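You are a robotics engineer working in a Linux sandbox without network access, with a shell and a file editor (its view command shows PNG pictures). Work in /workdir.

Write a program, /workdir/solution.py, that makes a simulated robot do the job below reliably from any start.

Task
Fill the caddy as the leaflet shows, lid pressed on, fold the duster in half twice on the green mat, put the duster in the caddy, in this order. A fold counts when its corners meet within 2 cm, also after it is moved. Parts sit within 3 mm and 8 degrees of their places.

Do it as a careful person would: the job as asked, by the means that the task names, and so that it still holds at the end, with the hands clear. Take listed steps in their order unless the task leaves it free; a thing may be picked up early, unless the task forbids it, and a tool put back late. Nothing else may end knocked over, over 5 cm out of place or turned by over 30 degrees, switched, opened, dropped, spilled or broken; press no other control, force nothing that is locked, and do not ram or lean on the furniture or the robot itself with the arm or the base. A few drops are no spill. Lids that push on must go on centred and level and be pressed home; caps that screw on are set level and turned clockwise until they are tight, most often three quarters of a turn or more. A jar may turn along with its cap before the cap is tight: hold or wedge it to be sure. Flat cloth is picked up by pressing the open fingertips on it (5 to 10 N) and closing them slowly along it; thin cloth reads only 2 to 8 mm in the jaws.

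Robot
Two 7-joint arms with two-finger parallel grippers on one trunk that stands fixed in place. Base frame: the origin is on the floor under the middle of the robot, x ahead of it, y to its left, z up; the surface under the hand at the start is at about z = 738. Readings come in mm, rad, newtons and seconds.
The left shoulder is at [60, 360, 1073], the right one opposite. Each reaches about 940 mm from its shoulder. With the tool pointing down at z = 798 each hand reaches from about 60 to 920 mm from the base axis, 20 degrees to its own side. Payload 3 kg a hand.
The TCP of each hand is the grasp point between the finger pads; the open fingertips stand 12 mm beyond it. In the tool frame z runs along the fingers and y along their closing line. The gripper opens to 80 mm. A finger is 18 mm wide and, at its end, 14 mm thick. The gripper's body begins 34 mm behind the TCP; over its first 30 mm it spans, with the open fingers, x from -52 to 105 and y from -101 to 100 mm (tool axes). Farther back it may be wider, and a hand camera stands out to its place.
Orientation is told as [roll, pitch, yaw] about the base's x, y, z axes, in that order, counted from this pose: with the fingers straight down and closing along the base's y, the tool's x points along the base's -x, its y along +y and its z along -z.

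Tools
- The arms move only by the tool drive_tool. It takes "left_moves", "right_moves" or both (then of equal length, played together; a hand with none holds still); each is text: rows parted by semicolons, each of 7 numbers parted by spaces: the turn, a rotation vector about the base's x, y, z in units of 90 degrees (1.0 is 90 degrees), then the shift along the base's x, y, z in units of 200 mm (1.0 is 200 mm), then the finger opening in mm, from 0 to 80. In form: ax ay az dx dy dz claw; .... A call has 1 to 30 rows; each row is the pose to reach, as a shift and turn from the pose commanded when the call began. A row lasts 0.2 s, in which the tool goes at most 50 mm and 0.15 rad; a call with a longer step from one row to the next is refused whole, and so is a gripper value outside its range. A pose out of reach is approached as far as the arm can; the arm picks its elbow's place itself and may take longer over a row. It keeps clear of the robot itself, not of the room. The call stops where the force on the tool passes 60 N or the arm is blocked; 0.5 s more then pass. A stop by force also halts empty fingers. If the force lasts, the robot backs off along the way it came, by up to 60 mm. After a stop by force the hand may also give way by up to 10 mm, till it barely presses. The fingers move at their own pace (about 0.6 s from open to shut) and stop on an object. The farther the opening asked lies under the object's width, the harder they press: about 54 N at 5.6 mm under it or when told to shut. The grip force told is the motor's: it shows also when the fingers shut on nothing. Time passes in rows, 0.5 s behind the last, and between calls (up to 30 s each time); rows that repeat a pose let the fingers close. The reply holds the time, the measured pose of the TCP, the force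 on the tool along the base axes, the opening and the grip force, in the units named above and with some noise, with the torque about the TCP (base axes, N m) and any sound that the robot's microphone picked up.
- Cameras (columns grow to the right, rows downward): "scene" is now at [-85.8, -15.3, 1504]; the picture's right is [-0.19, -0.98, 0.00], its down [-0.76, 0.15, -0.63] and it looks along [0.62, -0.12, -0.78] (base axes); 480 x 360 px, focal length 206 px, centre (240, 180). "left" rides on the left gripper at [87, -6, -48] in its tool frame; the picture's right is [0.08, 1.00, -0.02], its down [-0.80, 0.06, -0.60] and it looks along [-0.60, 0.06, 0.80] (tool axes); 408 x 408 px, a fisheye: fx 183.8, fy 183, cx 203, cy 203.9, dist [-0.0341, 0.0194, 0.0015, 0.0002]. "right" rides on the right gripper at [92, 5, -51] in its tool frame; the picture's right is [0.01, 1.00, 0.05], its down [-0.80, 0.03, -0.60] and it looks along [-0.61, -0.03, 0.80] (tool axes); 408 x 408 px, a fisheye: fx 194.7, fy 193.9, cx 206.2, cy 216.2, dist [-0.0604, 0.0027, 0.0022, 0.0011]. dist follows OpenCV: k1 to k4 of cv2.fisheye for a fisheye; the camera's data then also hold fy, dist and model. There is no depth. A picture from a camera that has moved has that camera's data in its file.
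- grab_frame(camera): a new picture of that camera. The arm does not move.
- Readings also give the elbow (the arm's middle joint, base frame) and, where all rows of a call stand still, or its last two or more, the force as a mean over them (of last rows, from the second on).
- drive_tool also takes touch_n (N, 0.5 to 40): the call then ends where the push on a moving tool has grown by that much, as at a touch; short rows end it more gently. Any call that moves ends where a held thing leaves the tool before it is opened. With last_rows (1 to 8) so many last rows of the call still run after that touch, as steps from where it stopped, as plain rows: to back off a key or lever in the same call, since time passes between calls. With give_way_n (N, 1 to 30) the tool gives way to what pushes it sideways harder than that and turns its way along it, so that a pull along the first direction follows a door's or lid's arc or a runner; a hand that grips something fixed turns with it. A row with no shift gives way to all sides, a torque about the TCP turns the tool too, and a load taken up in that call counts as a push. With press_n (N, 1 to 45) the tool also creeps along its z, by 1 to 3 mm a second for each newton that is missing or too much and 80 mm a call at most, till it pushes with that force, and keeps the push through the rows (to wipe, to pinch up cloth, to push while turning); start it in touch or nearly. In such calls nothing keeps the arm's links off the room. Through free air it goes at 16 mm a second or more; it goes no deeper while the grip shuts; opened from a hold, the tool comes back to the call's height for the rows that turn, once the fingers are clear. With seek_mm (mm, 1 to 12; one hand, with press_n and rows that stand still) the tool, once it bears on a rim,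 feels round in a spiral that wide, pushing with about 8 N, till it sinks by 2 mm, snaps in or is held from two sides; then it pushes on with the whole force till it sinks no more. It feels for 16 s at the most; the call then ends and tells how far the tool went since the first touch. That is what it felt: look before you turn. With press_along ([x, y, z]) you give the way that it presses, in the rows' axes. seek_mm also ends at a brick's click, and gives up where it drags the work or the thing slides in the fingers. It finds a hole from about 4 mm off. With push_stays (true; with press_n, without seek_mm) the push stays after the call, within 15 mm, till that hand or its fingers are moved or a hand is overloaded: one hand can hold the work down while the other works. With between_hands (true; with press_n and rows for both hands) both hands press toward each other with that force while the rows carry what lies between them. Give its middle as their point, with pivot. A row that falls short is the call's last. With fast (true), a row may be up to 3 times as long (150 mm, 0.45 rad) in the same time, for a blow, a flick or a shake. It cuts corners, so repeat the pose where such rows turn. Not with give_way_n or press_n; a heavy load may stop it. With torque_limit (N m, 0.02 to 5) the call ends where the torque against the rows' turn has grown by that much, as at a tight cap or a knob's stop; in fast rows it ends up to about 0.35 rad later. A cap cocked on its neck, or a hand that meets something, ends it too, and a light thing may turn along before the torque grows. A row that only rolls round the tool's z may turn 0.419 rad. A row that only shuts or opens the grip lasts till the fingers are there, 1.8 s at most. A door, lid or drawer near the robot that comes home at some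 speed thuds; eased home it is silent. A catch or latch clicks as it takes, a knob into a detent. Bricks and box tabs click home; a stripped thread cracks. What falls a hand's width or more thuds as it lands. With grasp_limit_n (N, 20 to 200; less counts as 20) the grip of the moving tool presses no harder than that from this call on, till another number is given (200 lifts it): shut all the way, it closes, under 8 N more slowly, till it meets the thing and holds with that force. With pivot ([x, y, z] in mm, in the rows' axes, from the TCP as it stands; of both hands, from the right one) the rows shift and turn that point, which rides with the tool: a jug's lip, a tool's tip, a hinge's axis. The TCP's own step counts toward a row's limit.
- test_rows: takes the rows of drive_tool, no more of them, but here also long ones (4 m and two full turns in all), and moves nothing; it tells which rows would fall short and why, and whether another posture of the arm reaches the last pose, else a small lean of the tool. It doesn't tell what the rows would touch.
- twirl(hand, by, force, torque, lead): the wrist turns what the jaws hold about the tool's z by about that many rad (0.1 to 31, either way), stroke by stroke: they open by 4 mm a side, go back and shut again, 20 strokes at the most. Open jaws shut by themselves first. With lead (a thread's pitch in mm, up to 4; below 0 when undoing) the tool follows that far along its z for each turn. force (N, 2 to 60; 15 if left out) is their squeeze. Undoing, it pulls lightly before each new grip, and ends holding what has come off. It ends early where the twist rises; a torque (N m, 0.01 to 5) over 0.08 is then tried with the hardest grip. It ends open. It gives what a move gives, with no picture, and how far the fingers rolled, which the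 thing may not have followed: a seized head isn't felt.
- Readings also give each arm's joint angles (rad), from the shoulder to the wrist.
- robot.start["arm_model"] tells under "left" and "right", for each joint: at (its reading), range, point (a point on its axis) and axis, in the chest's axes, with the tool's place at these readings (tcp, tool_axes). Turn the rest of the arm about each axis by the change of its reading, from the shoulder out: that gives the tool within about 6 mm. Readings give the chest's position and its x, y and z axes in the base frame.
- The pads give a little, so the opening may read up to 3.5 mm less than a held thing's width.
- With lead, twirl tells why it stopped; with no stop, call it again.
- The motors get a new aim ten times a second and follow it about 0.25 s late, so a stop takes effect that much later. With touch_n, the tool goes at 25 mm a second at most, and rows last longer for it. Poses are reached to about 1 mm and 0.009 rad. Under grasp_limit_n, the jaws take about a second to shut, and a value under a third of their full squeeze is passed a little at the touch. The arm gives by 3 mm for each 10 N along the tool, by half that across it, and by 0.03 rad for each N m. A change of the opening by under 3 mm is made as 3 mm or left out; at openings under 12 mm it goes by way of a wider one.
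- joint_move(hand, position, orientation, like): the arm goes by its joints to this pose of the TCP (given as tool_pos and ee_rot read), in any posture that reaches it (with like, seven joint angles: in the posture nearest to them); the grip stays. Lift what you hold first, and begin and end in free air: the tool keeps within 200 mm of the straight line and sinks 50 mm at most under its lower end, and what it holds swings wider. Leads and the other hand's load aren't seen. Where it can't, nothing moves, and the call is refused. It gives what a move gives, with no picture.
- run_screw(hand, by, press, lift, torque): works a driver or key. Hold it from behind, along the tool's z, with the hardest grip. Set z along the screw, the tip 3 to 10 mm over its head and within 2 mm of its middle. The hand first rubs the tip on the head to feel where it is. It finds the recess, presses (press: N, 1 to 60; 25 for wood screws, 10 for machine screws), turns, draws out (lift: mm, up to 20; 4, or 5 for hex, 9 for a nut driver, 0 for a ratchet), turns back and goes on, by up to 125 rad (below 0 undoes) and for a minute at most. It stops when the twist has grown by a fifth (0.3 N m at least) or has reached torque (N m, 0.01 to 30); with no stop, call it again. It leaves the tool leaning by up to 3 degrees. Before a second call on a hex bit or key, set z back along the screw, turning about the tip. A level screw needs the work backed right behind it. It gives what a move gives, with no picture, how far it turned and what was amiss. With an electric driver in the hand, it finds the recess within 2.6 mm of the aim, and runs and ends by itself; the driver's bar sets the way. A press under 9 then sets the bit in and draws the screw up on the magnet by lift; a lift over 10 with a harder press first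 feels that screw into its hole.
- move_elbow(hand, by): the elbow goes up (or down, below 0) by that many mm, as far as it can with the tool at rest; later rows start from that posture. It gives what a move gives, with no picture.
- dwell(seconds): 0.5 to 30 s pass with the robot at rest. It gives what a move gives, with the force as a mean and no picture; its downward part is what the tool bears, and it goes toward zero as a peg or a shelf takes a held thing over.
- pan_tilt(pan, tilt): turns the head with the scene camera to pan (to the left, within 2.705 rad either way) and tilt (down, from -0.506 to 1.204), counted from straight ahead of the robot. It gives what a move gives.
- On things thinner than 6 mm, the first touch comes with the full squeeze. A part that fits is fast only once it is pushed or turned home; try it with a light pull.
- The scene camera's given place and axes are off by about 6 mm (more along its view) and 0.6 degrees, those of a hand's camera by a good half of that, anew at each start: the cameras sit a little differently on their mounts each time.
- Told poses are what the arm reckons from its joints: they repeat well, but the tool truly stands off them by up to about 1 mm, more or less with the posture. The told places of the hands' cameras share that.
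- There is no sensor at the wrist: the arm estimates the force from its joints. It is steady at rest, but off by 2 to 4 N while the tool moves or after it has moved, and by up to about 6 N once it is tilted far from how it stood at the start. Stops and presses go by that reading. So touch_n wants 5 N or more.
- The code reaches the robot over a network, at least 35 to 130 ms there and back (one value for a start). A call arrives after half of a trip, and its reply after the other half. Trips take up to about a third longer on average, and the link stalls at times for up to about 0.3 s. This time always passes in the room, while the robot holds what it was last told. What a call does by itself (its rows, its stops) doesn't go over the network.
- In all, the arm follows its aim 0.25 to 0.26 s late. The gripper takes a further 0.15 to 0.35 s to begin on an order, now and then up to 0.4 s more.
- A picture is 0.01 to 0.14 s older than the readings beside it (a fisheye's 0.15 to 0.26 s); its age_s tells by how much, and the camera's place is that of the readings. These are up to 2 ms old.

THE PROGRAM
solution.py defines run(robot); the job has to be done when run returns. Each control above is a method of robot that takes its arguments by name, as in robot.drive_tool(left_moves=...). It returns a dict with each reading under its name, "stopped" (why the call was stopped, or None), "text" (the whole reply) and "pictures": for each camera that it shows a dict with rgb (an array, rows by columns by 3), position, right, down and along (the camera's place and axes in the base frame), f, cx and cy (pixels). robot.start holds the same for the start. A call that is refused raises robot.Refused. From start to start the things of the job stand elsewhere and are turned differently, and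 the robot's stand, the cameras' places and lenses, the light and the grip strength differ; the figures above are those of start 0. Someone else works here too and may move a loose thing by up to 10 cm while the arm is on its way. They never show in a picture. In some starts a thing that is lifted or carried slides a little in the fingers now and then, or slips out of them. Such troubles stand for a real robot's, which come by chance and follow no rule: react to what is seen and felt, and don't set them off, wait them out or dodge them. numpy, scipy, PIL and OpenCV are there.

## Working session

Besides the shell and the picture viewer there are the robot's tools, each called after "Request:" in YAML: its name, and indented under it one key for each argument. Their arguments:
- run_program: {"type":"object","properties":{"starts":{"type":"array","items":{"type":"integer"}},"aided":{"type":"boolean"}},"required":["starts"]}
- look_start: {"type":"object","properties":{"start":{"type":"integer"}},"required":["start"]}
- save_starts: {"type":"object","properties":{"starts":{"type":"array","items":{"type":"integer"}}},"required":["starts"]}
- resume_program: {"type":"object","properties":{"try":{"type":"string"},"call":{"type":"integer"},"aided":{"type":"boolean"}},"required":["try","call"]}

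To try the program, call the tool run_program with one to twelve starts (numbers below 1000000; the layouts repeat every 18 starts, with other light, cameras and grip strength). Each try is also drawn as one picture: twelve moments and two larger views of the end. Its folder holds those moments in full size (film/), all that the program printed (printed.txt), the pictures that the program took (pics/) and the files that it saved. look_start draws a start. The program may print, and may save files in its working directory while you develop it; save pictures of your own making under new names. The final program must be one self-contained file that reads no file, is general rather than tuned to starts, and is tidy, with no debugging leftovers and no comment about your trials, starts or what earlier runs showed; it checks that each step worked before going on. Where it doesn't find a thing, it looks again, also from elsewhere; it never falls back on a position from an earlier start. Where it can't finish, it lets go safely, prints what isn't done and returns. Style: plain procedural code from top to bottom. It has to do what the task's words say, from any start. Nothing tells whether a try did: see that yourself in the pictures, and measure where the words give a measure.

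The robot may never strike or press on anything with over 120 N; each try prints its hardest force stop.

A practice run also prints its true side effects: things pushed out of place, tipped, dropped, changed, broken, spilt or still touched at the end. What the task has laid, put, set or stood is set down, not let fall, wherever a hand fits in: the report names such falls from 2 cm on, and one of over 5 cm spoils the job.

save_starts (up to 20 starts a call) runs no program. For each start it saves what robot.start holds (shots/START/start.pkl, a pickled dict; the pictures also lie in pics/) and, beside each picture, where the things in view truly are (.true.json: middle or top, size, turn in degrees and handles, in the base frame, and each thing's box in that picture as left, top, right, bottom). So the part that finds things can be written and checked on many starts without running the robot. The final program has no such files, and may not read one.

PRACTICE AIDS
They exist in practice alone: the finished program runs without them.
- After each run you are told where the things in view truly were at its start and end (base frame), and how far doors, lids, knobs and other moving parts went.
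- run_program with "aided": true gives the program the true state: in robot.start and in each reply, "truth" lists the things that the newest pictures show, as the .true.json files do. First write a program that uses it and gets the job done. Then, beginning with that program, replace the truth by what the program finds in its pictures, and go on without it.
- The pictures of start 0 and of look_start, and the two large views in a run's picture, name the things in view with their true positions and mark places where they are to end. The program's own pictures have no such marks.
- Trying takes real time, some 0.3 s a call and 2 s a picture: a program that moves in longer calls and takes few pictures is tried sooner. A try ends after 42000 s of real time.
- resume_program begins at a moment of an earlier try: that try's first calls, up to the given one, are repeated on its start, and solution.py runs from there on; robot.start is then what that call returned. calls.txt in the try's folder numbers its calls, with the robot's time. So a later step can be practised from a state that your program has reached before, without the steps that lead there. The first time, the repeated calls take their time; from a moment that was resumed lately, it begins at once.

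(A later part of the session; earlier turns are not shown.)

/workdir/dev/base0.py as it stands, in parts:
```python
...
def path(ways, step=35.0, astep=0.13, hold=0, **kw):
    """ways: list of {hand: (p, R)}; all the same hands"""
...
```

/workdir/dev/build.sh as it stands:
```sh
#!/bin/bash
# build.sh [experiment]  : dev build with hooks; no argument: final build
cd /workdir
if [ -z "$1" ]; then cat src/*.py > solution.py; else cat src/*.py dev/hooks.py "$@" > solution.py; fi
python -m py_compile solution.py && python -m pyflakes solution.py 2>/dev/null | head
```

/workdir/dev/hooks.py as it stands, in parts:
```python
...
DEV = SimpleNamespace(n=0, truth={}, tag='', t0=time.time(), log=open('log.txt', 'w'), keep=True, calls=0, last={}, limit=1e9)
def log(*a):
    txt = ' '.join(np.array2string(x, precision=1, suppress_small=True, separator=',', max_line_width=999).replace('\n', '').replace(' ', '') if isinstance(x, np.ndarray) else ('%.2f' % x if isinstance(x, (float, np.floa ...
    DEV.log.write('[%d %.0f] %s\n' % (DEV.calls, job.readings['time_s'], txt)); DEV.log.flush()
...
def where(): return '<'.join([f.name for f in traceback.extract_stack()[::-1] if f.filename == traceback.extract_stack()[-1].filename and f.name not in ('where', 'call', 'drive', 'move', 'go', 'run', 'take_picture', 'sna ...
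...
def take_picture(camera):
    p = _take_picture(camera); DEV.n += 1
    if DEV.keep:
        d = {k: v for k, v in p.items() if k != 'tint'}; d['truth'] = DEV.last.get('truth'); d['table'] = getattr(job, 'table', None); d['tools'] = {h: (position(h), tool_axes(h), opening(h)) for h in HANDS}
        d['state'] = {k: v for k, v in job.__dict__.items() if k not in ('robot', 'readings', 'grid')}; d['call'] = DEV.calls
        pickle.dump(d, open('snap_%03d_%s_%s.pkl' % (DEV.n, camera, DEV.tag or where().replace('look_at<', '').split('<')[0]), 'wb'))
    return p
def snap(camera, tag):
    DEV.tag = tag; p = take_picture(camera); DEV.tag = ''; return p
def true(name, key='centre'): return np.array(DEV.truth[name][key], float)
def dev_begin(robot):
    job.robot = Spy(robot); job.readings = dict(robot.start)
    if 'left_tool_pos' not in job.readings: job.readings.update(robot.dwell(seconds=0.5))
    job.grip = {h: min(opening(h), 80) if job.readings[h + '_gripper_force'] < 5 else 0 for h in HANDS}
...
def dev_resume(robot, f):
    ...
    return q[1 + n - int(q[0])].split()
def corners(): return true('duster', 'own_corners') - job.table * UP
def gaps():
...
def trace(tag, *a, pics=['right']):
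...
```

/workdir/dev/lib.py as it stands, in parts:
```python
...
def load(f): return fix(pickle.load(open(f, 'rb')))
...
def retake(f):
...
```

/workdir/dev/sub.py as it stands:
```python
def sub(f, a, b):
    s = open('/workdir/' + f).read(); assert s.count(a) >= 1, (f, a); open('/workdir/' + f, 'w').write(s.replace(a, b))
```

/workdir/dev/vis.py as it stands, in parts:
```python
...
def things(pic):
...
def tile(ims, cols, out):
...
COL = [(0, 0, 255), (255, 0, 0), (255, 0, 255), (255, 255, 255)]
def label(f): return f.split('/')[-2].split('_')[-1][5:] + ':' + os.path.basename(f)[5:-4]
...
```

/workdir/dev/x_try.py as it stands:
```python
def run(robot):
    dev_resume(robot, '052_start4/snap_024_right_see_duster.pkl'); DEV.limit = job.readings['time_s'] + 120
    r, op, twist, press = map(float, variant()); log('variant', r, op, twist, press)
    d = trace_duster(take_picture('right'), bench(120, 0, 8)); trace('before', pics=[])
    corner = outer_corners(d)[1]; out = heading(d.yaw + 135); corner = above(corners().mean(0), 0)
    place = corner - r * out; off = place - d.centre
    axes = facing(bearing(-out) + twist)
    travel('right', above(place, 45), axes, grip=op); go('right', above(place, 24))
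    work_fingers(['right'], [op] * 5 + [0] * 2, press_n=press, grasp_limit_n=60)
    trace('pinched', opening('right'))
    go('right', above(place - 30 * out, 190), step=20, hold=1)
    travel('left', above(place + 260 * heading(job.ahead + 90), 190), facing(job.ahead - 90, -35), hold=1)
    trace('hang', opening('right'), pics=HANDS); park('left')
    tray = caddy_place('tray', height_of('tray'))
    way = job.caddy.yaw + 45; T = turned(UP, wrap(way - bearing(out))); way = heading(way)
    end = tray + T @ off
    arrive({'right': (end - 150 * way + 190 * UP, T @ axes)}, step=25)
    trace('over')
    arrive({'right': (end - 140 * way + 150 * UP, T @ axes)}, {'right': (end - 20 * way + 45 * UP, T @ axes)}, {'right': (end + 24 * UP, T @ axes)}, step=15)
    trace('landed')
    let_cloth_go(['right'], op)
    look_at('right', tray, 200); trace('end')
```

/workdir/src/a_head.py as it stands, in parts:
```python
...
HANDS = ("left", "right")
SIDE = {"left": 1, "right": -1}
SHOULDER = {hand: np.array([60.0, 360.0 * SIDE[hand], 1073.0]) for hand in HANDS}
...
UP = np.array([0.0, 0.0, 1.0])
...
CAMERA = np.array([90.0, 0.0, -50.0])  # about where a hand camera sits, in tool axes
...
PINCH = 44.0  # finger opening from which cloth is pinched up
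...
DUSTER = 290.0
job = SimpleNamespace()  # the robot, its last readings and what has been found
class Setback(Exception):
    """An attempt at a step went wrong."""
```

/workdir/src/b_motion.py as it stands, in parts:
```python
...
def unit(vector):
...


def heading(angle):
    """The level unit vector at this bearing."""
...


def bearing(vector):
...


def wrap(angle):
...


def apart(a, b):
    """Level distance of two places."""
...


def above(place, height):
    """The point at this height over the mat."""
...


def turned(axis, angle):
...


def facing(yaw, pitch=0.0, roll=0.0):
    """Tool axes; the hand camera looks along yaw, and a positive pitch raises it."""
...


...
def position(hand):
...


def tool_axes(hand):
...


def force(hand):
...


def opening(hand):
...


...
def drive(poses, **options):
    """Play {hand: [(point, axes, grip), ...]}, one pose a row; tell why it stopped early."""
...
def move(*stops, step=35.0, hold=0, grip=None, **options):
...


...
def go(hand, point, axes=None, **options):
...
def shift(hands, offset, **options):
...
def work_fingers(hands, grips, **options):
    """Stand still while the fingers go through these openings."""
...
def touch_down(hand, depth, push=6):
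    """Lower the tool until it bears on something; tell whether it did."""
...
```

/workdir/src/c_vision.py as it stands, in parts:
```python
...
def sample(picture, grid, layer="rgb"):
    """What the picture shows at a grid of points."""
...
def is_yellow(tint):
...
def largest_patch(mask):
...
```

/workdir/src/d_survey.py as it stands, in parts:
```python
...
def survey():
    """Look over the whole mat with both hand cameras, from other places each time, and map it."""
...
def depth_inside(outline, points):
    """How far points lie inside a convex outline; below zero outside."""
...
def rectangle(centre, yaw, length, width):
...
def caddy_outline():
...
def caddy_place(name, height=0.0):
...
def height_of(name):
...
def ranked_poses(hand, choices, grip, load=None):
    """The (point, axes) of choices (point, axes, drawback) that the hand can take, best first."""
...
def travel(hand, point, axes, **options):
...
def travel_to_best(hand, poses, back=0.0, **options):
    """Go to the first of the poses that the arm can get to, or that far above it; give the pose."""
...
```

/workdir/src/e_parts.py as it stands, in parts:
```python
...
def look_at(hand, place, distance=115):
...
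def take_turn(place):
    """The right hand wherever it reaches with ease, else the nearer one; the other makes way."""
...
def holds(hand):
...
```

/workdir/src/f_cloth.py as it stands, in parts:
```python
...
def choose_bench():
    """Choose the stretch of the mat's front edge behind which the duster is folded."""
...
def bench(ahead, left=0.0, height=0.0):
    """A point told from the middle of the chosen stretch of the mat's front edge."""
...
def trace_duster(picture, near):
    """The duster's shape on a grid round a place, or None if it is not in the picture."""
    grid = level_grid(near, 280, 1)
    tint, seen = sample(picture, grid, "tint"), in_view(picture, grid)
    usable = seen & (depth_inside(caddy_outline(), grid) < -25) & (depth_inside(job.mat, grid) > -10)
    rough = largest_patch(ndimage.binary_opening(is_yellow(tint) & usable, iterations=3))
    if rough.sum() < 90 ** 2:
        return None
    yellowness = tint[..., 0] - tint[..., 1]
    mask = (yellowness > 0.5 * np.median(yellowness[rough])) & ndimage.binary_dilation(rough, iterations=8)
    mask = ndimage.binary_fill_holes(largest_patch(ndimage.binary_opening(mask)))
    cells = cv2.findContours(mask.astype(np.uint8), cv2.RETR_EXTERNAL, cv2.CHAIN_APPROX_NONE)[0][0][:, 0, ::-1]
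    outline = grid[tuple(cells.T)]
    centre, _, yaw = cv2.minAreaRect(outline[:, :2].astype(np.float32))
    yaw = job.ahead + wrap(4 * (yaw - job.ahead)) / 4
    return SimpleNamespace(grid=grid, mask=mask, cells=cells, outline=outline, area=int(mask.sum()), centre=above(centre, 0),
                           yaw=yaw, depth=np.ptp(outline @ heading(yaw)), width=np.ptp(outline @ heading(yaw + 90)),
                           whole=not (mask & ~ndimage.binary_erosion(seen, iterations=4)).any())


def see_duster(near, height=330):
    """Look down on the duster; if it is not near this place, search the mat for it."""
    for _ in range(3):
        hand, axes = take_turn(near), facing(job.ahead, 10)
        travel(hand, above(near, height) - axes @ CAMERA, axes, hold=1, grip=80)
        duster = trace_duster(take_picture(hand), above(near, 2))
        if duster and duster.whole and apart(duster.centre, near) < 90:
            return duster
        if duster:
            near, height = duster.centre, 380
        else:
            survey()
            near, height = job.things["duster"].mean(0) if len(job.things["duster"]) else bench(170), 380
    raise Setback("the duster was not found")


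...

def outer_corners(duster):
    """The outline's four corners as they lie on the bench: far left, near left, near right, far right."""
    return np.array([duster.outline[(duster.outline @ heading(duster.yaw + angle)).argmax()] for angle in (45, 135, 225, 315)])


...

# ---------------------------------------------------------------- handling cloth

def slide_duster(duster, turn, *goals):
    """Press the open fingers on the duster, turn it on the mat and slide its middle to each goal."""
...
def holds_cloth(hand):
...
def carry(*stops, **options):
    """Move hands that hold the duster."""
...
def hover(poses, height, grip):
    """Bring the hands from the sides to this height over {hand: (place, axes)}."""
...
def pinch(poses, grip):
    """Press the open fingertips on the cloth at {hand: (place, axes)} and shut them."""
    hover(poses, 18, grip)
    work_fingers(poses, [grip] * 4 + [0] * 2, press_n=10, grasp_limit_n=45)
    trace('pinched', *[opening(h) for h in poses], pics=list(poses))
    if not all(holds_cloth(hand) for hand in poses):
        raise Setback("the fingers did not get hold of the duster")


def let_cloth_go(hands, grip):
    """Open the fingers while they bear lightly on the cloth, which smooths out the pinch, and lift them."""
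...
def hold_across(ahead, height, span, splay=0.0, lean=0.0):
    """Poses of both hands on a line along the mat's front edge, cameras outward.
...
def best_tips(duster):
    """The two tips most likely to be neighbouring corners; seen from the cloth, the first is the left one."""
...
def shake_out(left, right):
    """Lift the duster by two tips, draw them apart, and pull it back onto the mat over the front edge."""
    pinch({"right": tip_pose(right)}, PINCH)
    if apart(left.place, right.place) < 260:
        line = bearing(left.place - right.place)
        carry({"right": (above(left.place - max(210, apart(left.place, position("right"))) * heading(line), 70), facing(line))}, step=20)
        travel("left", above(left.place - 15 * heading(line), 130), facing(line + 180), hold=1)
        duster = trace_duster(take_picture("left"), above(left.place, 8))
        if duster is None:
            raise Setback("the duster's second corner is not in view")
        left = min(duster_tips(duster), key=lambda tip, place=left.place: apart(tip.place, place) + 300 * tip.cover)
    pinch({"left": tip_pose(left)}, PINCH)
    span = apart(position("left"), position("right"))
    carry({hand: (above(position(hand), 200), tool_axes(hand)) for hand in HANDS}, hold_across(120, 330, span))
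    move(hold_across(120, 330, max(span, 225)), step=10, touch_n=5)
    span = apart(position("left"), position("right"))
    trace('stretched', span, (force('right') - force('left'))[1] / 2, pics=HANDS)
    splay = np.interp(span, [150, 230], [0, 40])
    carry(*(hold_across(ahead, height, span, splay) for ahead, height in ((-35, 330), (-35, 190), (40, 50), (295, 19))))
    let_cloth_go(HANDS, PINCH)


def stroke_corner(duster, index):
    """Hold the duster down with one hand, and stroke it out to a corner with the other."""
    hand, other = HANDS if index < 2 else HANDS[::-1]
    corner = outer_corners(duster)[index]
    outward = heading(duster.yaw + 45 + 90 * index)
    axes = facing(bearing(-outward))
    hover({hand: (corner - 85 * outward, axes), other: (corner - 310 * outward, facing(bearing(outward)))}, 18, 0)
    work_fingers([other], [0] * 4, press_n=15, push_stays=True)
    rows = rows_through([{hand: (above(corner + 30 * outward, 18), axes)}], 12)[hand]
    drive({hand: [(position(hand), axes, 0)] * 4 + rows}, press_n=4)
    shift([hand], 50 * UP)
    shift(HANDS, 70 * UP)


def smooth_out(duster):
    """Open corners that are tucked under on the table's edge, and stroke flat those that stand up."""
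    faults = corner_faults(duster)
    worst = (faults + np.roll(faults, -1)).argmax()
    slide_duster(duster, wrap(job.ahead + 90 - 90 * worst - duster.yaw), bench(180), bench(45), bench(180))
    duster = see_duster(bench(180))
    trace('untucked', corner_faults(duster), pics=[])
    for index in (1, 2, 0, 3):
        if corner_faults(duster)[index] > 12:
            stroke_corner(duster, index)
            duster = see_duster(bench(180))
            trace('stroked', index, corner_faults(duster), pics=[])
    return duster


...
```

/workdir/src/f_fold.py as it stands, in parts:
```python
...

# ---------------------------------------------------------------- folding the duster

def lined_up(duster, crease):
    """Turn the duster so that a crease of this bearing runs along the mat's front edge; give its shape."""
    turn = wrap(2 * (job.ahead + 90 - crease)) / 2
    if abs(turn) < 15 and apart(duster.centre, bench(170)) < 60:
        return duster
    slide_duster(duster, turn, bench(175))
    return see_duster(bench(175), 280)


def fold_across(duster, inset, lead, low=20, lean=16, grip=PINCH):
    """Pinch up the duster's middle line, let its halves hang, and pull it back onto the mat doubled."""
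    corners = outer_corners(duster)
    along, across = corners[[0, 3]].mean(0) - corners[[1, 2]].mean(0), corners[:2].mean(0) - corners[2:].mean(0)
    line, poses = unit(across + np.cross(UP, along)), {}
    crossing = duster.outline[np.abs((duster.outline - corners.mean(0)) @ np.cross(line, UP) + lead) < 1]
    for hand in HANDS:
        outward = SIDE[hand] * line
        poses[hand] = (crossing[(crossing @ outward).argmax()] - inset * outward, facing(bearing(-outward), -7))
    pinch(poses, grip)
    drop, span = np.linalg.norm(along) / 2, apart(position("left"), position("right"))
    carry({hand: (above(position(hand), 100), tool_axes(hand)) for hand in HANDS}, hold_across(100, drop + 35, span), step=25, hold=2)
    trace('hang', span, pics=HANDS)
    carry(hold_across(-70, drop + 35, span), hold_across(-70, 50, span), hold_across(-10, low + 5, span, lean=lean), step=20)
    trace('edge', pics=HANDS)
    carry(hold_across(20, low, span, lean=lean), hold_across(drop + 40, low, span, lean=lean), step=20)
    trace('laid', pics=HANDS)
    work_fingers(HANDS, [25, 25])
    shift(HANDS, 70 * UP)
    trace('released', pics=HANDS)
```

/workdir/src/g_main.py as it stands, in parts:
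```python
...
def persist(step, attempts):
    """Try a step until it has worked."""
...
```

View /tmp/a.png

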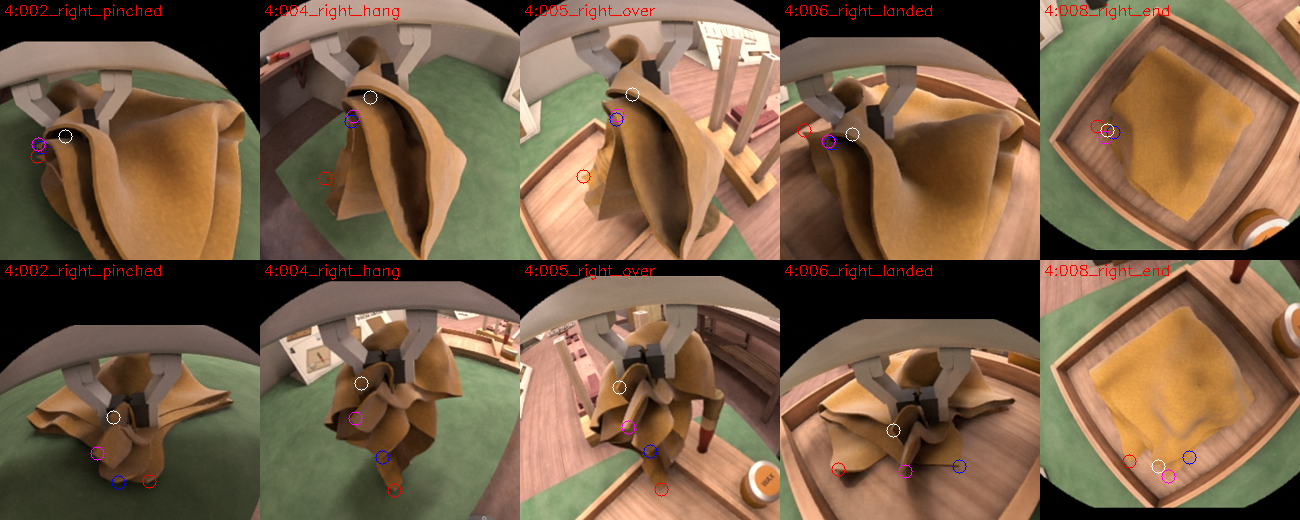

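```bash
cd /workdir && cat dev/lib.py; python - <<'E'
import pickle,glob,sys,numpy as np
sys.path.insert(0,'dev'); from vis import things
for f in sorted(glob.glob('runs/053_start4/snap*')):
    p=pickle.load(open(f,'rb')); d=things(p).get('duster'); print(f[-22:], d and (d['centre'],d['corners'],d['top_z']), p['tools']['right'][0].round())
for r in sorted(glob.glob('runs/03[5-9]_*')):
    seen={}
    for f in sorted(glob.glob(r+'/snap*')):
        T=things(pickle.load(open(f,'rb')))
        for n in ('caddy','duster'):
            if n in T: seen.setdefault(n,[]).append(T[n]['centre'][:2]+[T[n].get('yaw',0)])
    print(r[5:], {n:np.ptp(v,axis=0).astype(int).tolist() for n,v in seen.items()}, end='; ')
E
```

```text
import sys, glob, pickle, json, os
sys.path.insert(0, '/workdir/dev')
import vis
for f in sorted(glob.glob('/workdir/src/*.py')): exec(compile(open(f).read(), f, 'exec'))
np.set_printoptions(precision=2, suppress=True, linewidth=200)
def fix(p):
    p.setdefault('place', np.array(p['position'], float)); p.setdefault('axes', np.array([p['right'], p['down'], p['along']], float)); return p
def load(f): return fix(pickle.load(open(f, 'rb')))
def alltruth(pics):
    T = {}
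    for p in pics: T.update(vis.things(p))
    return T
class FakeRobot:
    def grab_frame(s, camera): return {'pictures': {camera: s.p}}
def retake(f):
    p = pickle.load(open(f, 'rb')); h = 'left' if '_left_' in f else 'right'
    job.robot = FakeRobot(); job.robot.p = p; job.readings = {}
    for k, (pos, ax, op) in p['tools'].items():
        job.readings.update({k + '_tool_pos': pos, k + '_ee_rot': Rotation.from_matrix(ax @ TOOL_DOWN.T).as_euler('xyz'), k + '_grip_width': op})
    if 'state' in p: job.__dict__.update(p['state'])
    return take_picture(h)
def reset():
    job.__dict__.clear(); job.camera_error = {h: np.zeros(6) for h in HANDS}; job.mat_tint = {}; job.table = 738.; job.caddy = None; job.scale = 1.0
def draw_map(pics, f=0.75):
    g = job.grid; im = np.zeros(g.shape); n = np.zeros(g.shape[:2])
    for p in pics: v = in_view(p, g); im += sample(p, g) * v[..., None]; n += v
    im = (im / np.maximum(n, 1)[..., None])[..., ::-1].astype(np.uint8).copy()
    px = lambda q: (int((q[1] - g[0, 0, 1]) / CELL), int((q[0] - g[0, 0, 0]) / CELL))
    im[job.free ^ ndimage.binary_erosion(job.free)] = (0, 255, 0)
    for k, c in (('others', (255, 0, 0)), ('parts', (255, 255, 255)), ('duster', (0, 0, 0))):
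        for q in job.things.get(k, []): im[px(q)[::-1]] = c
    for o in (job.mat, caddy_outline()): cv2.polylines(im, [np.array([px(q) for q in o])], True, (255, 0, 255))
    for k, c in (('tin', (0, 255, 255)), ('lid', (255, 255, 0)), ('brush', (0, 0, 255))): cv2.circle(im, px(job.guesses[k][0]), 14, c, 1)
    return im[::-1, ::-1][50:-70].copy()
t4/snap_001_right_.pkl ([419.0, 17.0, 745.0], [[462.0, -72.0, 741.0], [508.0, 68.0, 748.0], [370.0, 107.0, 750.0], [333.0, -37.0, 738.0]], 765.0) [500.   3. 890.]
_002_right_pinched.pkl ([416.0, 21.0, 747.0], [[458.0, -66.0, 766.0], [468.0, 76.0, 752.0], [372.0, 100.0, 774.0], [342.0, -5.0, 742.0]], 775.0) [402.  47. 753.]
snap_003_left_hang.pkl ([431.0, -7.0, 896.0], [[472.0, 36.0, 865.0], [385.0, 72.0, 938.0], [367.0, -21.0, 872.0], [478.0, -94.0, 891.0]], 938.0) [416.  18. 922.]
nap_004_right_hang.pkl ([431.0, -7.0, 896.0], [[472.0, 37.0, 866.0], [385.0, 73.0, 938.0], [368.0, -21.0, 870.0], [479.0, -93.0, 891.0]], 938.0) [416.  18. 922.]
nap_005_right_over.pkl ([335.0, -640.0, 904.0], [[392.0, -662.0, 877.0], [392.0, -568.0, 945.0], [302.0, -588.0, 874.0], [273.0, -716.0, 892.0]], 948.0) [ 352. -618.  932.]
p_006_right_landed.pkl ([427.0, -522.0, 754.0], [[500.0, -553.0, 754.0], [487.0, -451.0, 779.0], [379.0, -461.0, 755.0], [361.0, -598.0, 761.0]], 782.0) [ 446. -500.  766.]
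_007_right_look_at.pkl ([426.0, -523.0, 753.0], [[505.0, -570.0, 752.0], [486.0, -445.0, 773.0], [360.0, -460.0, 746.0], [359.0, -600.0, 750.0]], 777.0) [ 387. -597.  877.]
snap_008_right_end.pkl ([426.0, -523.0, 753.0], [[505.0, -570.0, 752.0], [486.0, -445.0, 773.0], [360.0, -460.0, 746.0], [359.0, -600.0, 750.0]], 777.0) [ 387. -597.  877.]
035_start0 {'duster': [0, 0, 0], 'caddy': [5, 9, 1]}; 035_start3 {}; 035_start5 {'duster': [0, 0, 0], 'caddy': [0, 0, 0]}; 036_start1 {'caddy': [0, 0, 0], 'duster': [0, 0, 0]}; 036_start16 {'duster': [0, 0, 0], 'caddy': [0, 0, 0]}; 036_start3 {'duster': [0, 0, 0], 'caddy': [0, 0, 0]}; 036_start4 {'duster': [0, 0, 0], 'caddy': [0, 0, 0]}; 036_start5 {'duster': [0, 0, 0], 'caddy': [1, 0, 0]}; 036_start6 {'duster': [0, 0, 0], 'caddy': [0, 0, 0]}; 037_start1 {'caddy': [1, 2, 1], 'duster': [0, 0, 0]}; 037_start16 {'caddy': [3, 2, 1], 'duster': [0, 0, 0]}; 037_start3 {'caddy': [2, 2, 0], 'duster': [1, 0, 0]}; 037_start4 {'duster': [0, 0, 0], 'caddy': [0, 0, 0]}; 037_start5 {'caddy': [0, 0, 0], 'duster': [0, 0, 0]}; 037_start6 {'caddy': [0, 0, 0], 'duster': [0, 0, 0]}; 038_start16 {'caddy': [0, 0, 0], 'duster': [0, 0, 0]}; 039_start0 {'caddy': [0, 0, 0], 'duster': [0, 0, 0]}; 039_start10 {'caddy': [5, 2, 2], 'duster': [0, 0, 0]}; 039_start11 {'caddy': [6, 8, 1], 'duster': [0, 0, 0]}; 039_start13 {'caddy': [4, 1, 1], 'duster': [0, 0, 0]}; 039_start15 {'caddy': [3, 2, 1], 'duster': [0, 0, 0]}; 039_start17 {'caddy': [6, 0, 1], 'duster': [0, 0, 0]}; 039_start2 {'caddy': [2, 2, 1], 'duster': [0, 0, 0]}; 039_start4 {'duster': [0, 0, 0], 'caddy': [1, 1, 0]}; 039_start5 {'caddy': [5, 1, 1], 'duster': [0, 0, 0]}; 039_start7 {'caddy': [2, 4, 1], 'duster': [0, 0, 0]}; 039_start8 {'caddy': [0, 0, 0], 'duster': [1, 0, 0]}; 039_start9 {'caddy': [3, 1,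 0], 'duster': [0, 0, 0]}; 
```

View /workdir/runs/053_start4/film.png

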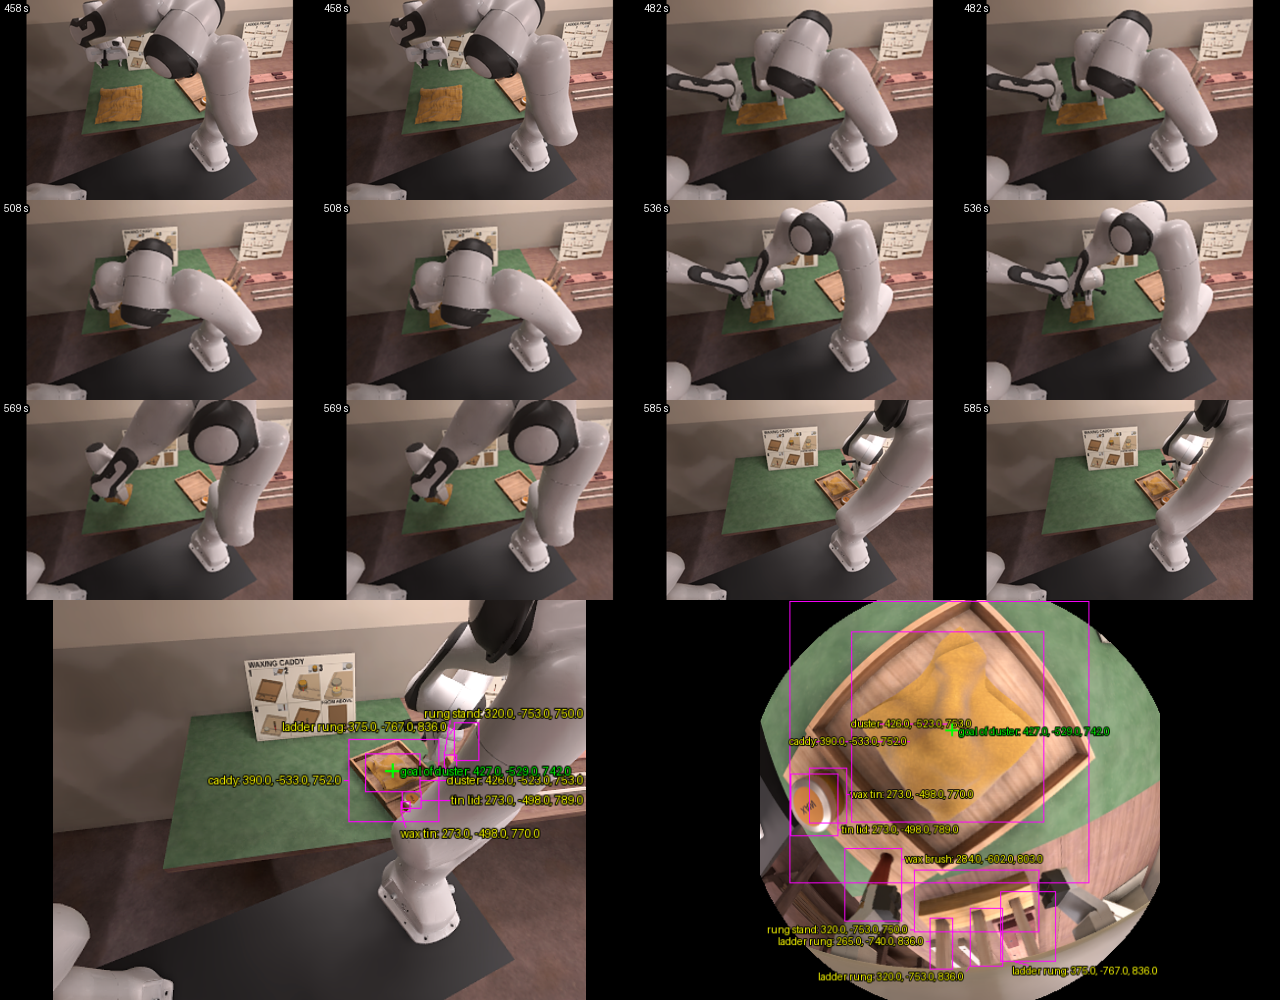

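```bash
cd /workdir && ls shots | tr '\n' ' '; ls shots/3 shots/3/pics; python - <<'E'
import json,glob,cv2,sys,numpy as np
sys.path.insert(0,'dev'); from vis import tile
ims=[]
for s in range(18):
    best=None
    for f in glob.glob(f'shots/{s}/pics/*.true.json'):
        t=json.load(open(f)); t=t['things'] if isinstance(t,dict) else t
        for x in t:
            if x['name']=='waxing caddy leaflet' and 'scene' in f:
                b=[v for k,v in x.items() if 'box' in k][0]; best=(f,b)
    if best:
        im=cv2.imread(best[0].replace('.true.json','.png')); l,t,r,b=[max(0,int(v)) for v in best[1]]
        ims.append(cv2.resize(im[t:b,l:r],(210,170),interpolation=cv2.INTER_CUBIC))
tile(ims,6,'/tmp/a.png')
E
```

```text
0 1 10 11 12 13 14 15 16 17 2 3 4 5 6 7 8 9 shots/3:
pics
start.pkl

shots/3/pics:
000_left.json
000_left.png
000_left.true.json
000_right.json
000_right.png
000_right.true.json
000_scene.json
000_scene.png
000_scene.true.json
```

View /tmp/a.png

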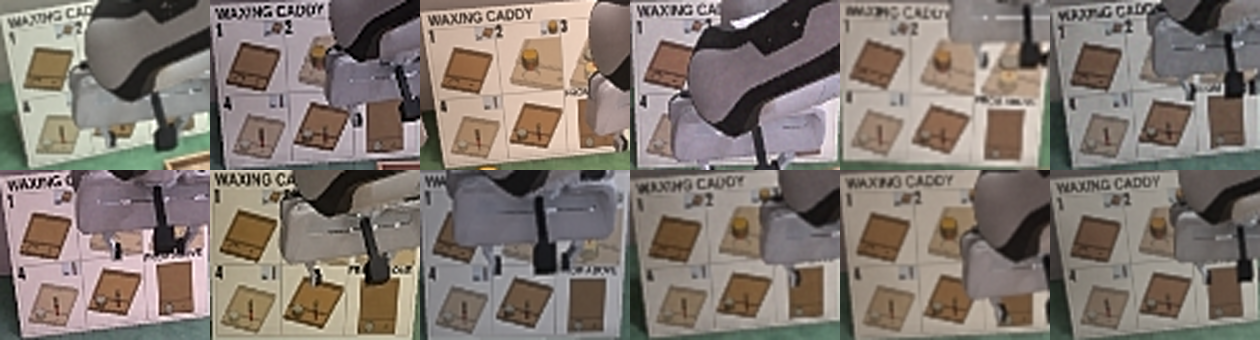

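```bash
cd /workdir && cp -r src /tmp/src_052 && python - <<'E'
exec(open('dev/sub.py').read())
f='src/f_cloth.py'
sub(f,'''    return SimpleNamespace(grid=grid, mask=mask, cells=cells, outline=outline, area=int(mask.sum()), centre=above(centre, 0),
                           yaw=yaw, depth=np.ptp(outline @ heading(yaw)), width=np.ptp(outline @ heading(yaw + 90)),
                           whole=''','''    return SimpleNamespace(grid=grid, mask=mask, cells=cells, outline=outline, area=int(mask.sum()), centre=above(centre, 0),
                           yaw=yaw, depth=np.ptp(outline @ heading(yaw)), width=np.ptp(outline @ heading(yaw + 90)),
                           corners=outer_corners(outline, yaw), eye=picture["place"],
                           whole=''')
sub(f,'def see_duster(near, height=330):','def see_duster(near, height=330, slant=0):')
sub(f,'''        hand, axes = take_turn(near), facing(job.ahead, 10)
        travel(hand, above(near, height) - axes @ CAMERA, axes, hold=1, grip=80)''','''        hand, swing = take_turn(near), turned(heading(job.ahead), slant)
        axes = swing @ facing(job.ahead, 10)
        travel(hand, above(near, 0) + height * swing @ UP - axes @ CAMERA, axes, hold=1, grip=80)''')
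s=open(f).read()
a=s.index('def outer_corners'); b=s.index('# ---------------------------------------------------------------- handling cloth')
s=s[:a]+'''def outer_corners(outline, yaw):
    """The outline's four corners as they lie on the bench: far left, near left, near right, far right."""
    return np.array([outline[(outline @ heading(yaw + angle)).argmax()] for angle in (45, 135, 225, 315)])


def measure_duster(near):
    """See the duster from two sides; give its shape, with its corners at their true heights."""
    other = see_duster(near, 300, 20)
    duster = see_duster(other.centre, 300, -20)
    for corner, match in zip(duster.corners, outer_corners(other.outline, duster.yaw)):
        rays = np.array([duster.eye - corner, match - other.eye])
        corner += np.linalg.lstsq(rays.T, match - corner, rcond=None)[0][0] * rays[0]
    return duster


def corner_faults(duster):
    """How far the outline stays from each corner of the tightest parallelogram round it."""
    normals = np.array([min((heading(duster.yaw + quarter + turn) for turn in np.arange(-8, 8, 0.5)),
                            key=lambda normal: np.ptp(duster.outline @ normal)) for quarter in (0, 90)])
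    spread = duster.outline @ normals.T
    (near, right), (far, left) = spread.min(0), spread.max(0)
    return np.array([np.linalg.norm(spread - corner, axis=1).min() for corner in ((far, left), (near, left), (near, right), (far, right))])


def skew_of(duster):
    """By how much the diagonal from far left to near right is longer than the other."""
    return np.linalg.norm(duster.corners[0] - duster.corners[2]) - np.linalg.norm(duster.corners[1] - duster.corners[3])


'''+s[b:]
a=s.index('def smooth_out')
s=s[:a]+'''def untuck_corners(duster):
    """Turn the worst corners to the front and slide them over the table's edge, where they fall open."""
    faults = corner_faults(duster)
    worst = (faults + np.roll(faults, -1)).argmax()
    slide_duster(duster, wrap(job.ahead + 90 - 90 * worst - duster.yaw), bench(180), bench(45), bench(180))


def pull_square(duster):
    """Draw the shorter diagonal out with both hands."""
    skew = skew_of(duster)
    ends = [above(end, 0) for end in duster.corners[[1, 3] if skew > 0 else [0, 2]]]
    ways = {hand: SIDE[hand] * unit(ends[0] - ends[1]) for hand in HANDS}
    hover({hand: (end - 55 * ways[hand], facing(bearing(-ways[hand]))) for hand, end in zip(HANDS, ends)}, 18, 30)
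    pulls = [0] * 4 + list(np.linspace(0, 5 + 0.3 * abs(skew), 6))
    drive({hand: [(position(hand) + pull * ways[hand], tool_axes(hand), 30) for pull in pulls] for hand in HANDS}, press_n=6)
    shift(HANDS, 70 * UP)


def smooth_out():
    """Work on the open duster until it lies flat and square on the bench; give its shape."""
    untucked = False
    for leeway in np.linspace(1, 1.8, 12):
        duster = measure_duster(bench(180))
        faults, heights = corner_faults(duster), duster.corners[:, 2] - job.table
        trace('measured', faults.round(), heights.round(), round(skew_of(duster)), pics=[])
        if faults.max() > 15 * leeway and heights[faults.argmax()] < 12 and not untucked:
            log('untuck')
            untuck_corners(duster)
            untucked = True
        elif abs(duster.yaw - job.ahead) > 15 or apart(duster.centre, bench(180)) > 50:
            log('slide')
            slide_duster(duster, job.ahead - duster.yaw, bench(180))
        elif max(faults.max() / 15, heights.max() / 10) > leeway:
            log('stroke', np.maximum(faults / 15, heights / 10).argmax())
            stroke_corner(duster, np.maximum(faults / 15, heights / 10).argmax())
            untucked = False
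        elif abs(skew_of(duster)) > 6 * leeway:
            log('pull')
            pull_square(duster)
        else:
            return duster
    raise Setback("the duster does not lie flat")


def spread_duster():
    """Lay the duster out flat on the bench; give its shape."""
    duster = see_duster(bench(170))
    if duster.area < 0.85 * DUSTER ** 2:
        left, right = best_tips(duster)
        turn = wrap(job.ahead + 90 - bearing(left.place - right.place))
        if abs(turn) > 50 or apart(duster.centre, bench(170)) > 160:
            slide_duster(duster, turn, bench(170))
            duster, job.fresh_side = see_duster(bench(170)), job.ahead
            left, right = best_tips(duster)
        trace('seen', duster.area, left.cover, right.cover, apart(left.place, right.place), pics=[])
        shake_out(left, right)
        duster, job.fresh_side = see_duster(bench(170)), job.ahead + 180
        trace('shaken', duster.area, corner_faults(duster), pics=[])
    if duster.area < 0.68 * DUSTER ** 2:
        raise Setback("the duster did not fall open")
    return smooth_out()


'''
s=s.replace("corner = outer_corners(duster)[index]","corner = duster.corners[index]").replace("    trace('pinched', *[opening(h) for h in poses], pics=list(poses))\n","    trace('pinched', *[opening(h) for h in poses], pics=list(poses)[-1:])\n").replace("(force('right') - force('left'))[1] / 2, pics=HANDS)","(force('right') - force('left'))[1] / 2)")
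open(f,'w').write(s)

open('src/f_fold.py','w').write('''# ---------------------------------------------------------------- folding the duster

def fold_across(duster):
    """Pinch up the duster's middle line, let its halves hang, and pull it back onto the mat doubled."""
    corners = duster.corners * [1, 1, 0]
    along, across = corners[[0, 3]].mean(0) - corners[[1, 2]].mean(0), corners[:2].mean(0) - corners[2:].mean(0)
    line, poses = unit(across + np.cross(UP, along)), {}
    crossing = duster.outline[np.abs((duster.outline - corners.mean(0)) @ np.cross(line, UP)) < 1]
    for hand in HANDS:
        outward = SIDE[hand] * line
        poses[hand] = (crossing[(crossing @ outward).argmax()] - 15 * outward, facing(bearing(-outward), -7))
    pinch(poses, PINCH)
    drop, span = np.linalg.norm(along) / 2, apart(position("left"), position("right"))
    carry({hand: (above(position(hand), 100), tool_axes(hand)) for hand in HANDS}, hold_across(100, drop + 35, span), step=25, hold=2)
    trace('hang', span, pics=HANDS)
    carry(hold_across(-70, drop + 35, span), hold_across(-70, 50, span),
          *(hold_across(ahead, height, span, lean=16) for ahead, height in ((-10, 25), (20, 20), (drop + 40, 20))), step=20)
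    work_fingers(HANDS, [25, 25])
    shift(HANDS, 70 * UP)
    return see_duster(bench(120), 280)


def fold_duster():
    """Spread the duster out and fold it in half twice, so that its corners meet at the near left."""
    survey()
    choose_bench()
    strip = fold_across(spread_duster())
    trace('ONCE', strip.depth, strip.width, pics=[])
    slide_duster(strip, job.ahead - 90 - strip.yaw, bench(175))
    strip = measure_duster(bench(175))
    trace('turned', strip.depth, strip.width, pics=[])
    square = fold_across(strip)
    trace('TWICE', square.depth, square.width, pics=[])


def pick_folded():
    """Pinch up all four layers near the corners that meet; give the middle and the yaw that the duster had."""
    duster = see_duster(bench(120), 230)
    place, axes = duster.corners[1] - 68 * heading(duster.yaw + 135), facing(duster.yaw + 135)
    job.things["duster"] = np.empty((0, 3))
    travel("right", above(place, 45), axes, grip=80)
    go("right", above(place, 24))
    work_fingers(["right"], [80] * 5 + [0] * 2, press_n=10, grasp_limit_n=60)
    trace('stack pinched', opening("right"))
    extent = (rectangle(duster.centre - 65 * UP, duster.yaw, duster.depth, duster.width) - position("right")) @ axes
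    job.load["right"] = SimpleNamespace(width=opening("right"), axes=axes, box=[extent.min(0) * [1, 1, 0], extent.max(0)], height=24)
    return duster.centre, duster.yaw


def stow_duster():
    """Lay the folded duster in the caddy's tray."""
    centre, yaw = pick_folded()
    offset, tray, choices = position("right") - centre, caddy_place("tray", height_of("tray") + 8), []
    for quarter in range(0, 360, 90):
        turn = turned(UP, job.caddy.yaw + quarter - yaw)
        for lean in (0, 10):
            choices.append((tray + turn @ offset, turned(np.cross(tray - SHOULDER["right"], UP), lean) @ turn @ tool_axes("right"), 4 * lean))
    poses = ranked_poses("right", choices, 80)
    go("right", above(centre, 110), step=20)
    trace('lifted', opening("right"))
    point, axes = travel_to_best("right", poses, back=100)
    trace('over', opening("right"))
    carry({"right": (point + 45 * axes[:, 0] + 70 * UP, axes)}, {"right": (point, axes)}, step=15)
    let_cloth_go(["right"], 80)
    trace('STOWED')
    for out in (0, 30):
        go("right", point - out * axes[:, 0] + 35 * UP, grip=0)
        touch_down("right", 48)
        shift(["right"], 45 * UP)
    look_at("right", tray, 200)
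    trace('patted')


''')
f='src/g_main.py'
sub(f,'''    for hand in HANDS:
        if holds(hand):''','''    hanging = [hand for hand in HANDS if hand not in job.load and holds_cloth(hand) and position(hand)[2] > job.table + 18]
    if hanging:
        aside = {hand: (position(hand) - job.edge) @ heading(job.ahead + 90) for hand in hanging}
        move(*({hand: (bench(ahead, aside[hand], height), tool_axes(hand)) for hand in hanging} for ahead, height in ((100, 200), (280, 25))))
    for hand in HANDS:
        if holds(hand):''')
open(f,'a').write('''

def run(robot):
    vars(job).update(robot=robot, readings=dict(robot.start), grip={hand: 80.0 for hand in HANDS}, load={},
                     camera_error={hand: np.zeros(6) for hand in HANDS}, mat_tint={},
                     table=740.0, scale=1.0, surveys=0, stowed=[], fresh_side=0.0)
    steps = [(find_caddy, 3, "find the caddy"), (seat_tin, 7, "seat the tin"), (close_tin, 7, "press the lid on"),
             (stand_brush, 7, "stand the brush"), (fold_duster, 8, "fold the duster"), (stow_duster, 4, "put the duster in the caddy")]
    for done, (step, attempts, _) in enumerate(steps):
        try:
            persist(step, attempts)
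        except (Setback, robot.Refused) as setback:
            print(f"Stopped: {setback}. Not done: {', '.join(words for _, _, words in steps[done:])}.")
            return
    print("The caddy is filled and the folded duster lies in it.")
''')
E
cat > dev/x_full.py <<'E'
def run(robot):
    try:
        dev_begin(robot); DEV.keep = False; job.fresh_side = 0
        persist(find_caddy, 3)
        for step in (seat_tin, close_tin, stand_brush): persist(step, 7)
        DEV.keep = True; snap('right', 'filled'); log('FILLED')
        DEV.limit = job.readings['time_s'] + 650
        persist(fold_duster, 4); persist(stow_duster, 1)
    except Exception as e:
        log('CRASH', traceback.format_exc()[-400:])
    snap('right', 'end')
E
dev/build.sh dev/x_full.py; cat > /tmp/t.py <<'E'
exec(open('/workdir/dev/lib.py').read())
for f in sorted(glob.glob('/workdir/runs/05[0-2]_start4/snap*see_duster.pkl')):
    p=retake(f); d=trace_duster(p, bench(170,0,2)); print(f[-45:], d.area, corner_faults(d).round(), round(skew_of(d)))
E
python /tmp/t.py
```

```text
runs/050_start4/snap_008_right_see_duster.pkl 23001 [56. 49. 17.  8.] -35
runs/050_start4/snap_009_right_see_duster.pkl 25251 [76. 60. 21.  8.] -28
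runs/050_start4/snap_011_right_see_duster.pkl 36874 [36. 43. 22. 14.] 30
runs/050_start4/snap_012_right_see_duster.pkl 36807 [40. 42. 24. 15.] 22
runs/050_start4/snap_014_right_see_duster.pkl 40311 [28. 56. 31. 21.] -11
runs/050_start4/snap_015_right_see_duster.pkl 41502 [32. 56. 34. 42.] 3
runs/050_start4/snap_016_right_see_duster.pkl 49645 [12. 59. 59. 23.] -70
runs/050_start4/snap_022_right_see_duster.pkl 75732 [58. 30.  6.  9.] -8
runs/050_start4/snap_023_right_see_duster.pkl 80843 [10. 18. 21.  6.] -11
runs/050_start4/snap_024_right_see_duster.pkl 80529 [11. 14. 24.  7.] -10
runs/050_start4/snap_025_right_see_duster.pkl 81916 [15.  7.  9. 19.] -10
runs/050_start4/snap_030_right_see_duster.pkl 79346 [19.  7.  4. 27.] -12
runs/051_start4/snap_001_right_see_duster.pkl 81119 [ 9. 20. 20.  7.] -9
runs/051_start4/snap_003_right_see_duster.pkl 84533 [ 6. 20. 16.  7.] 5
runs/051_start4/snap_014_right_see_duster.pkl 42887 [ 6. 13.  5. 11.] -3
runs/051_start4/snap_015_right_see_duster.pkl 42959 [10.  5. 14.  6.] 4
runs/052_start4/snap_001_right_see_duster.pkl 81087 [ 9. 26. 21.  7.] -3
runs/052_start4/snap_012_right_see_duster.pkl 42659 [11. 14.  6.  2.] 5
runs/052_start4/snap_013_right_see_duster.pkl 42263 [15.  5.  3. 10.] -5
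runs/052_start4/snap_024_right_see_duster.pkl 22932 [ 7.  3.  7. 10.] 2
```

```bash
cd /workdir && cat > dev/masks.py <<'E'
exec(open('/workdir/dev/lib.py').read())
ims=[]
for f in sys.argv[3:]:
    p=retake(f); t=vis.things(p).get('duster')
    if not t: continue
    d=trace_duster(p, above(t['centre'],2))
    if not d: continue
    im=sample(p,d.grid)[...,::-1].astype(np.uint8).copy(); im[tuple(d.cells.T)]=(0,0,0)
    px=lambda q:(int(q[1]-d.grid[0,0,1]),int(q[0]-d.grid[0,0,0]))
    for i,c in enumerate(t['own_corners']): cv2.circle(im,px(c),7,vis.COL[i],2)
    for c in d.corners: cv2.circle(im,px(c),3,(0,255,0),-1)
    M=cv2.getRotationMatrix2D((280,280),180-job.ahead,1); im=cv2.warpAffine(im,M,(561,561))[85:-85,85:-85]
    im=cv2.resize(im,None,fx=float(sys.argv[2]),fy=float(sys.argv[2]),interpolation=cv2.INTER_AREA)
    cv2.putText(im,vis.label(f)[:7],(3,15),0,0.5,(0,0,255),1); ims.append(im)
vis.tile(ims,int(sys.argv[1]),'/tmp/a.png')
E
python dev/masks.py 3 1 runs/051_start4/snap_00[13]* runs/052_start4/snap_012*
```

```text
(no output)
```

View /tmp/a.png

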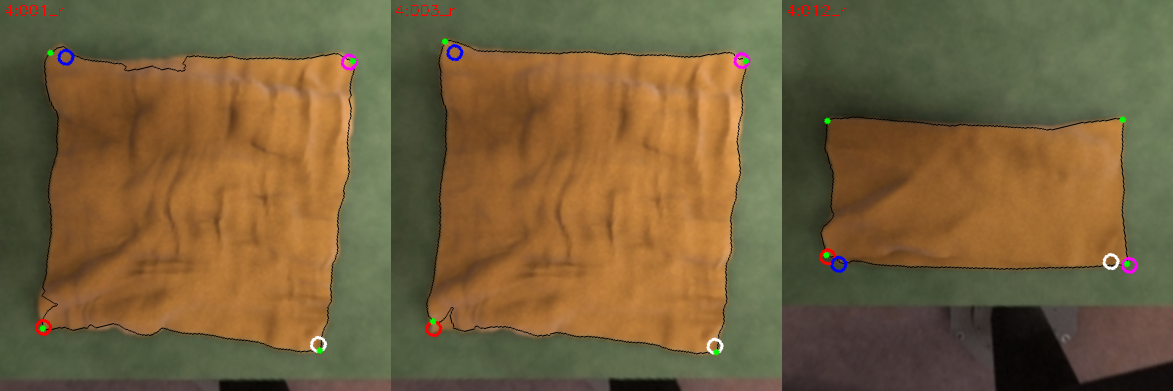

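```bash
cd /workdir && python - <<'E'
exec(open('dev/sub.py').read())
f='src/f_cloth.py'
sub(f,'''    usable = seen & (depth_inside(caddy_outline(), grid) < -25) & (depth_inside(job.mat, grid) > -10)
    rough = largest_patch(ndimage.binary_opening(is_yellow(tint) & usable, iterations=3))
    if rough.sum() < 90 ** 2:
        return None
    yellowness = tint[..., 0] - tint[..., 1]
    mask = (yellowness > 0.5 * np.median(yellowness[rough])) & ndimage.binary_dilation(rough, iterations=8)
''','''    on_mat = np.minimum(depth_inside(job.mat, grid), -35 - depth_inside(caddy_outline(), grid))
    rough = largest_patch(ndimage.binary_opening(is_yellow(tint) & seen & (on_mat > -10), iterations=3))
    if rough.sum() < 90 ** 2:
        return None
    warmth, yellowness, away = tint[..., 0], tint[..., 0] - tint[..., 1], ndimage.distance_transform_edt(~rough)
    mask = np.where(on_mat > 10, (warmth > 0.5 * np.median(warmth[rough])) & (away < 25),
                    (yellowness > 0.5 * np.median(yellowness[rough])) & (away < 8))
''')
s=open(f).read()
a=s.index('def corner_faults'); b=s.index('def skew_of')
s=s[:a]+'''def corner_faults(duster):
    """How far the outline stays from making a right angle at each corner."""
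    faults = []
    for index, corner in enumerate(outer_corners(duster.outline, duster.yaw)):
        sides = np.array([heading(duster.yaw + 90 * index), heading(duster.yaw + 90 * index + 90)])
        spread = duster.outline[np.linalg.norm(duster.outline - corner, axis=1) < 70] @ sides.T
        faults.append(np.linalg.norm(spread - spread.max(0), axis=1).min())
    return np.array(faults)


'''+s[b:]
s=s.replace("faults.max() > 15 * leeway","faults.max() > 10 * leeway").replace("max(faults.max() / 15, heights.max() / 10) > leeway","max(faults.max(), heights.max()) > 10 * leeway").replace("np.maximum(faults / 15, heights / 10)","np.maximum(faults, heights)")
open(f,'w').write(s)
E
python /tmp/t.py | tail -12; python dev/masks.py 4 0.8 runs/051_start4/snap_00[13]* runs/052_start4/snap_012* runs/050_start4/snap_022*;  dev/build.sh dev/x_full.py
```

```text
runs/050_start4/snap_023_right_see_duster.pkl 82247 [10.  5. 11.  7.] -11
runs/050_start4/snap_024_right_see_duster.pkl 82198 [ 9.  5. 11.  7.] -11
runs/050_start4/snap_025_right_see_duster.pkl 83129 [10.  7. 10.  4.] -9
runs/050_start4/snap_030_right_see_duster.pkl 80468 [5. 6. 6. 2.] -14
runs/051_start4/snap_001_right_see_duster.pkl 83183 [ 9.  6. 11.  7.] -9
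runs/051_start4/snap_003_right_see_duster.pkl 85871 [5. 6. 9. 7.] -2
runs/051_start4/snap_014_right_see_duster.pkl 43897 [7. 6. 8. 5.] -3
runs/051_start4/snap_015_right_see_duster.pkl 43896 [5. 7. 7. 9.] 4
runs/052_start4/snap_001_right_see_duster.pkl 83040 [ 9.  6. 11.  7.] -8
runs/052_start4/snap_012_right_see_duster.pkl 43499 [ 5. 12.  5.  3.] 6
runs/052_start4/snap_013_right_see_duster.pkl 43142 [13.  4.  2.  5.] -6
runs/052_start4/snap_024_right_see_duster.pkl 23491 [6. 3. 6. 9.] 2
```

View /tmp/a.png

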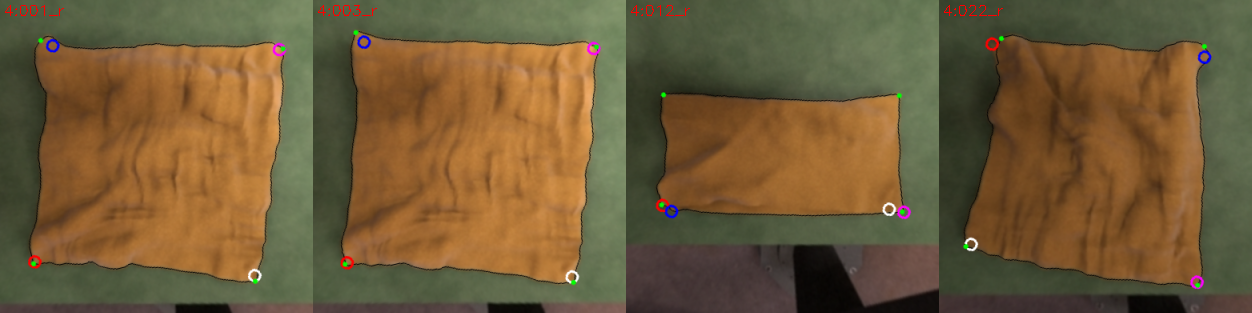

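```bash
cd /workdir && python - <<'E'
exec(open('dev/sub.py').read())
f='src/f_cloth.py'
sub(f,"faults.max() > 10 * leeway","faults.max() > 13 * leeway")
sub(f,"max(faults.max(), heights.max()) > 10 * leeway","max(faults.max() / 13, heights.max() / 10) > leeway")
sub(f,"np.maximum(faults, heights)","np.maximum(faults / 13, heights / 10)")
E
cat > dev/x_try.py <<'E'
def run(robot):
    dev_resume(robot, '050_start4/snap_023_right_see_duster.pkl'); DEV.limit = job.readings['time_s'] + 400
    try: persist(fold_duster, 1); persist(stow_duster, 1)
    except Exception as e: log('CRASH', traceback.format_exc()[-400:])
E
sed -i "s/    if DEV.keep:/    if DEV.keep and 'survey' not in where():/" dev/hooks.py
dev/build.sh dev/x_try.py; echo ok
```

```text
ok
```

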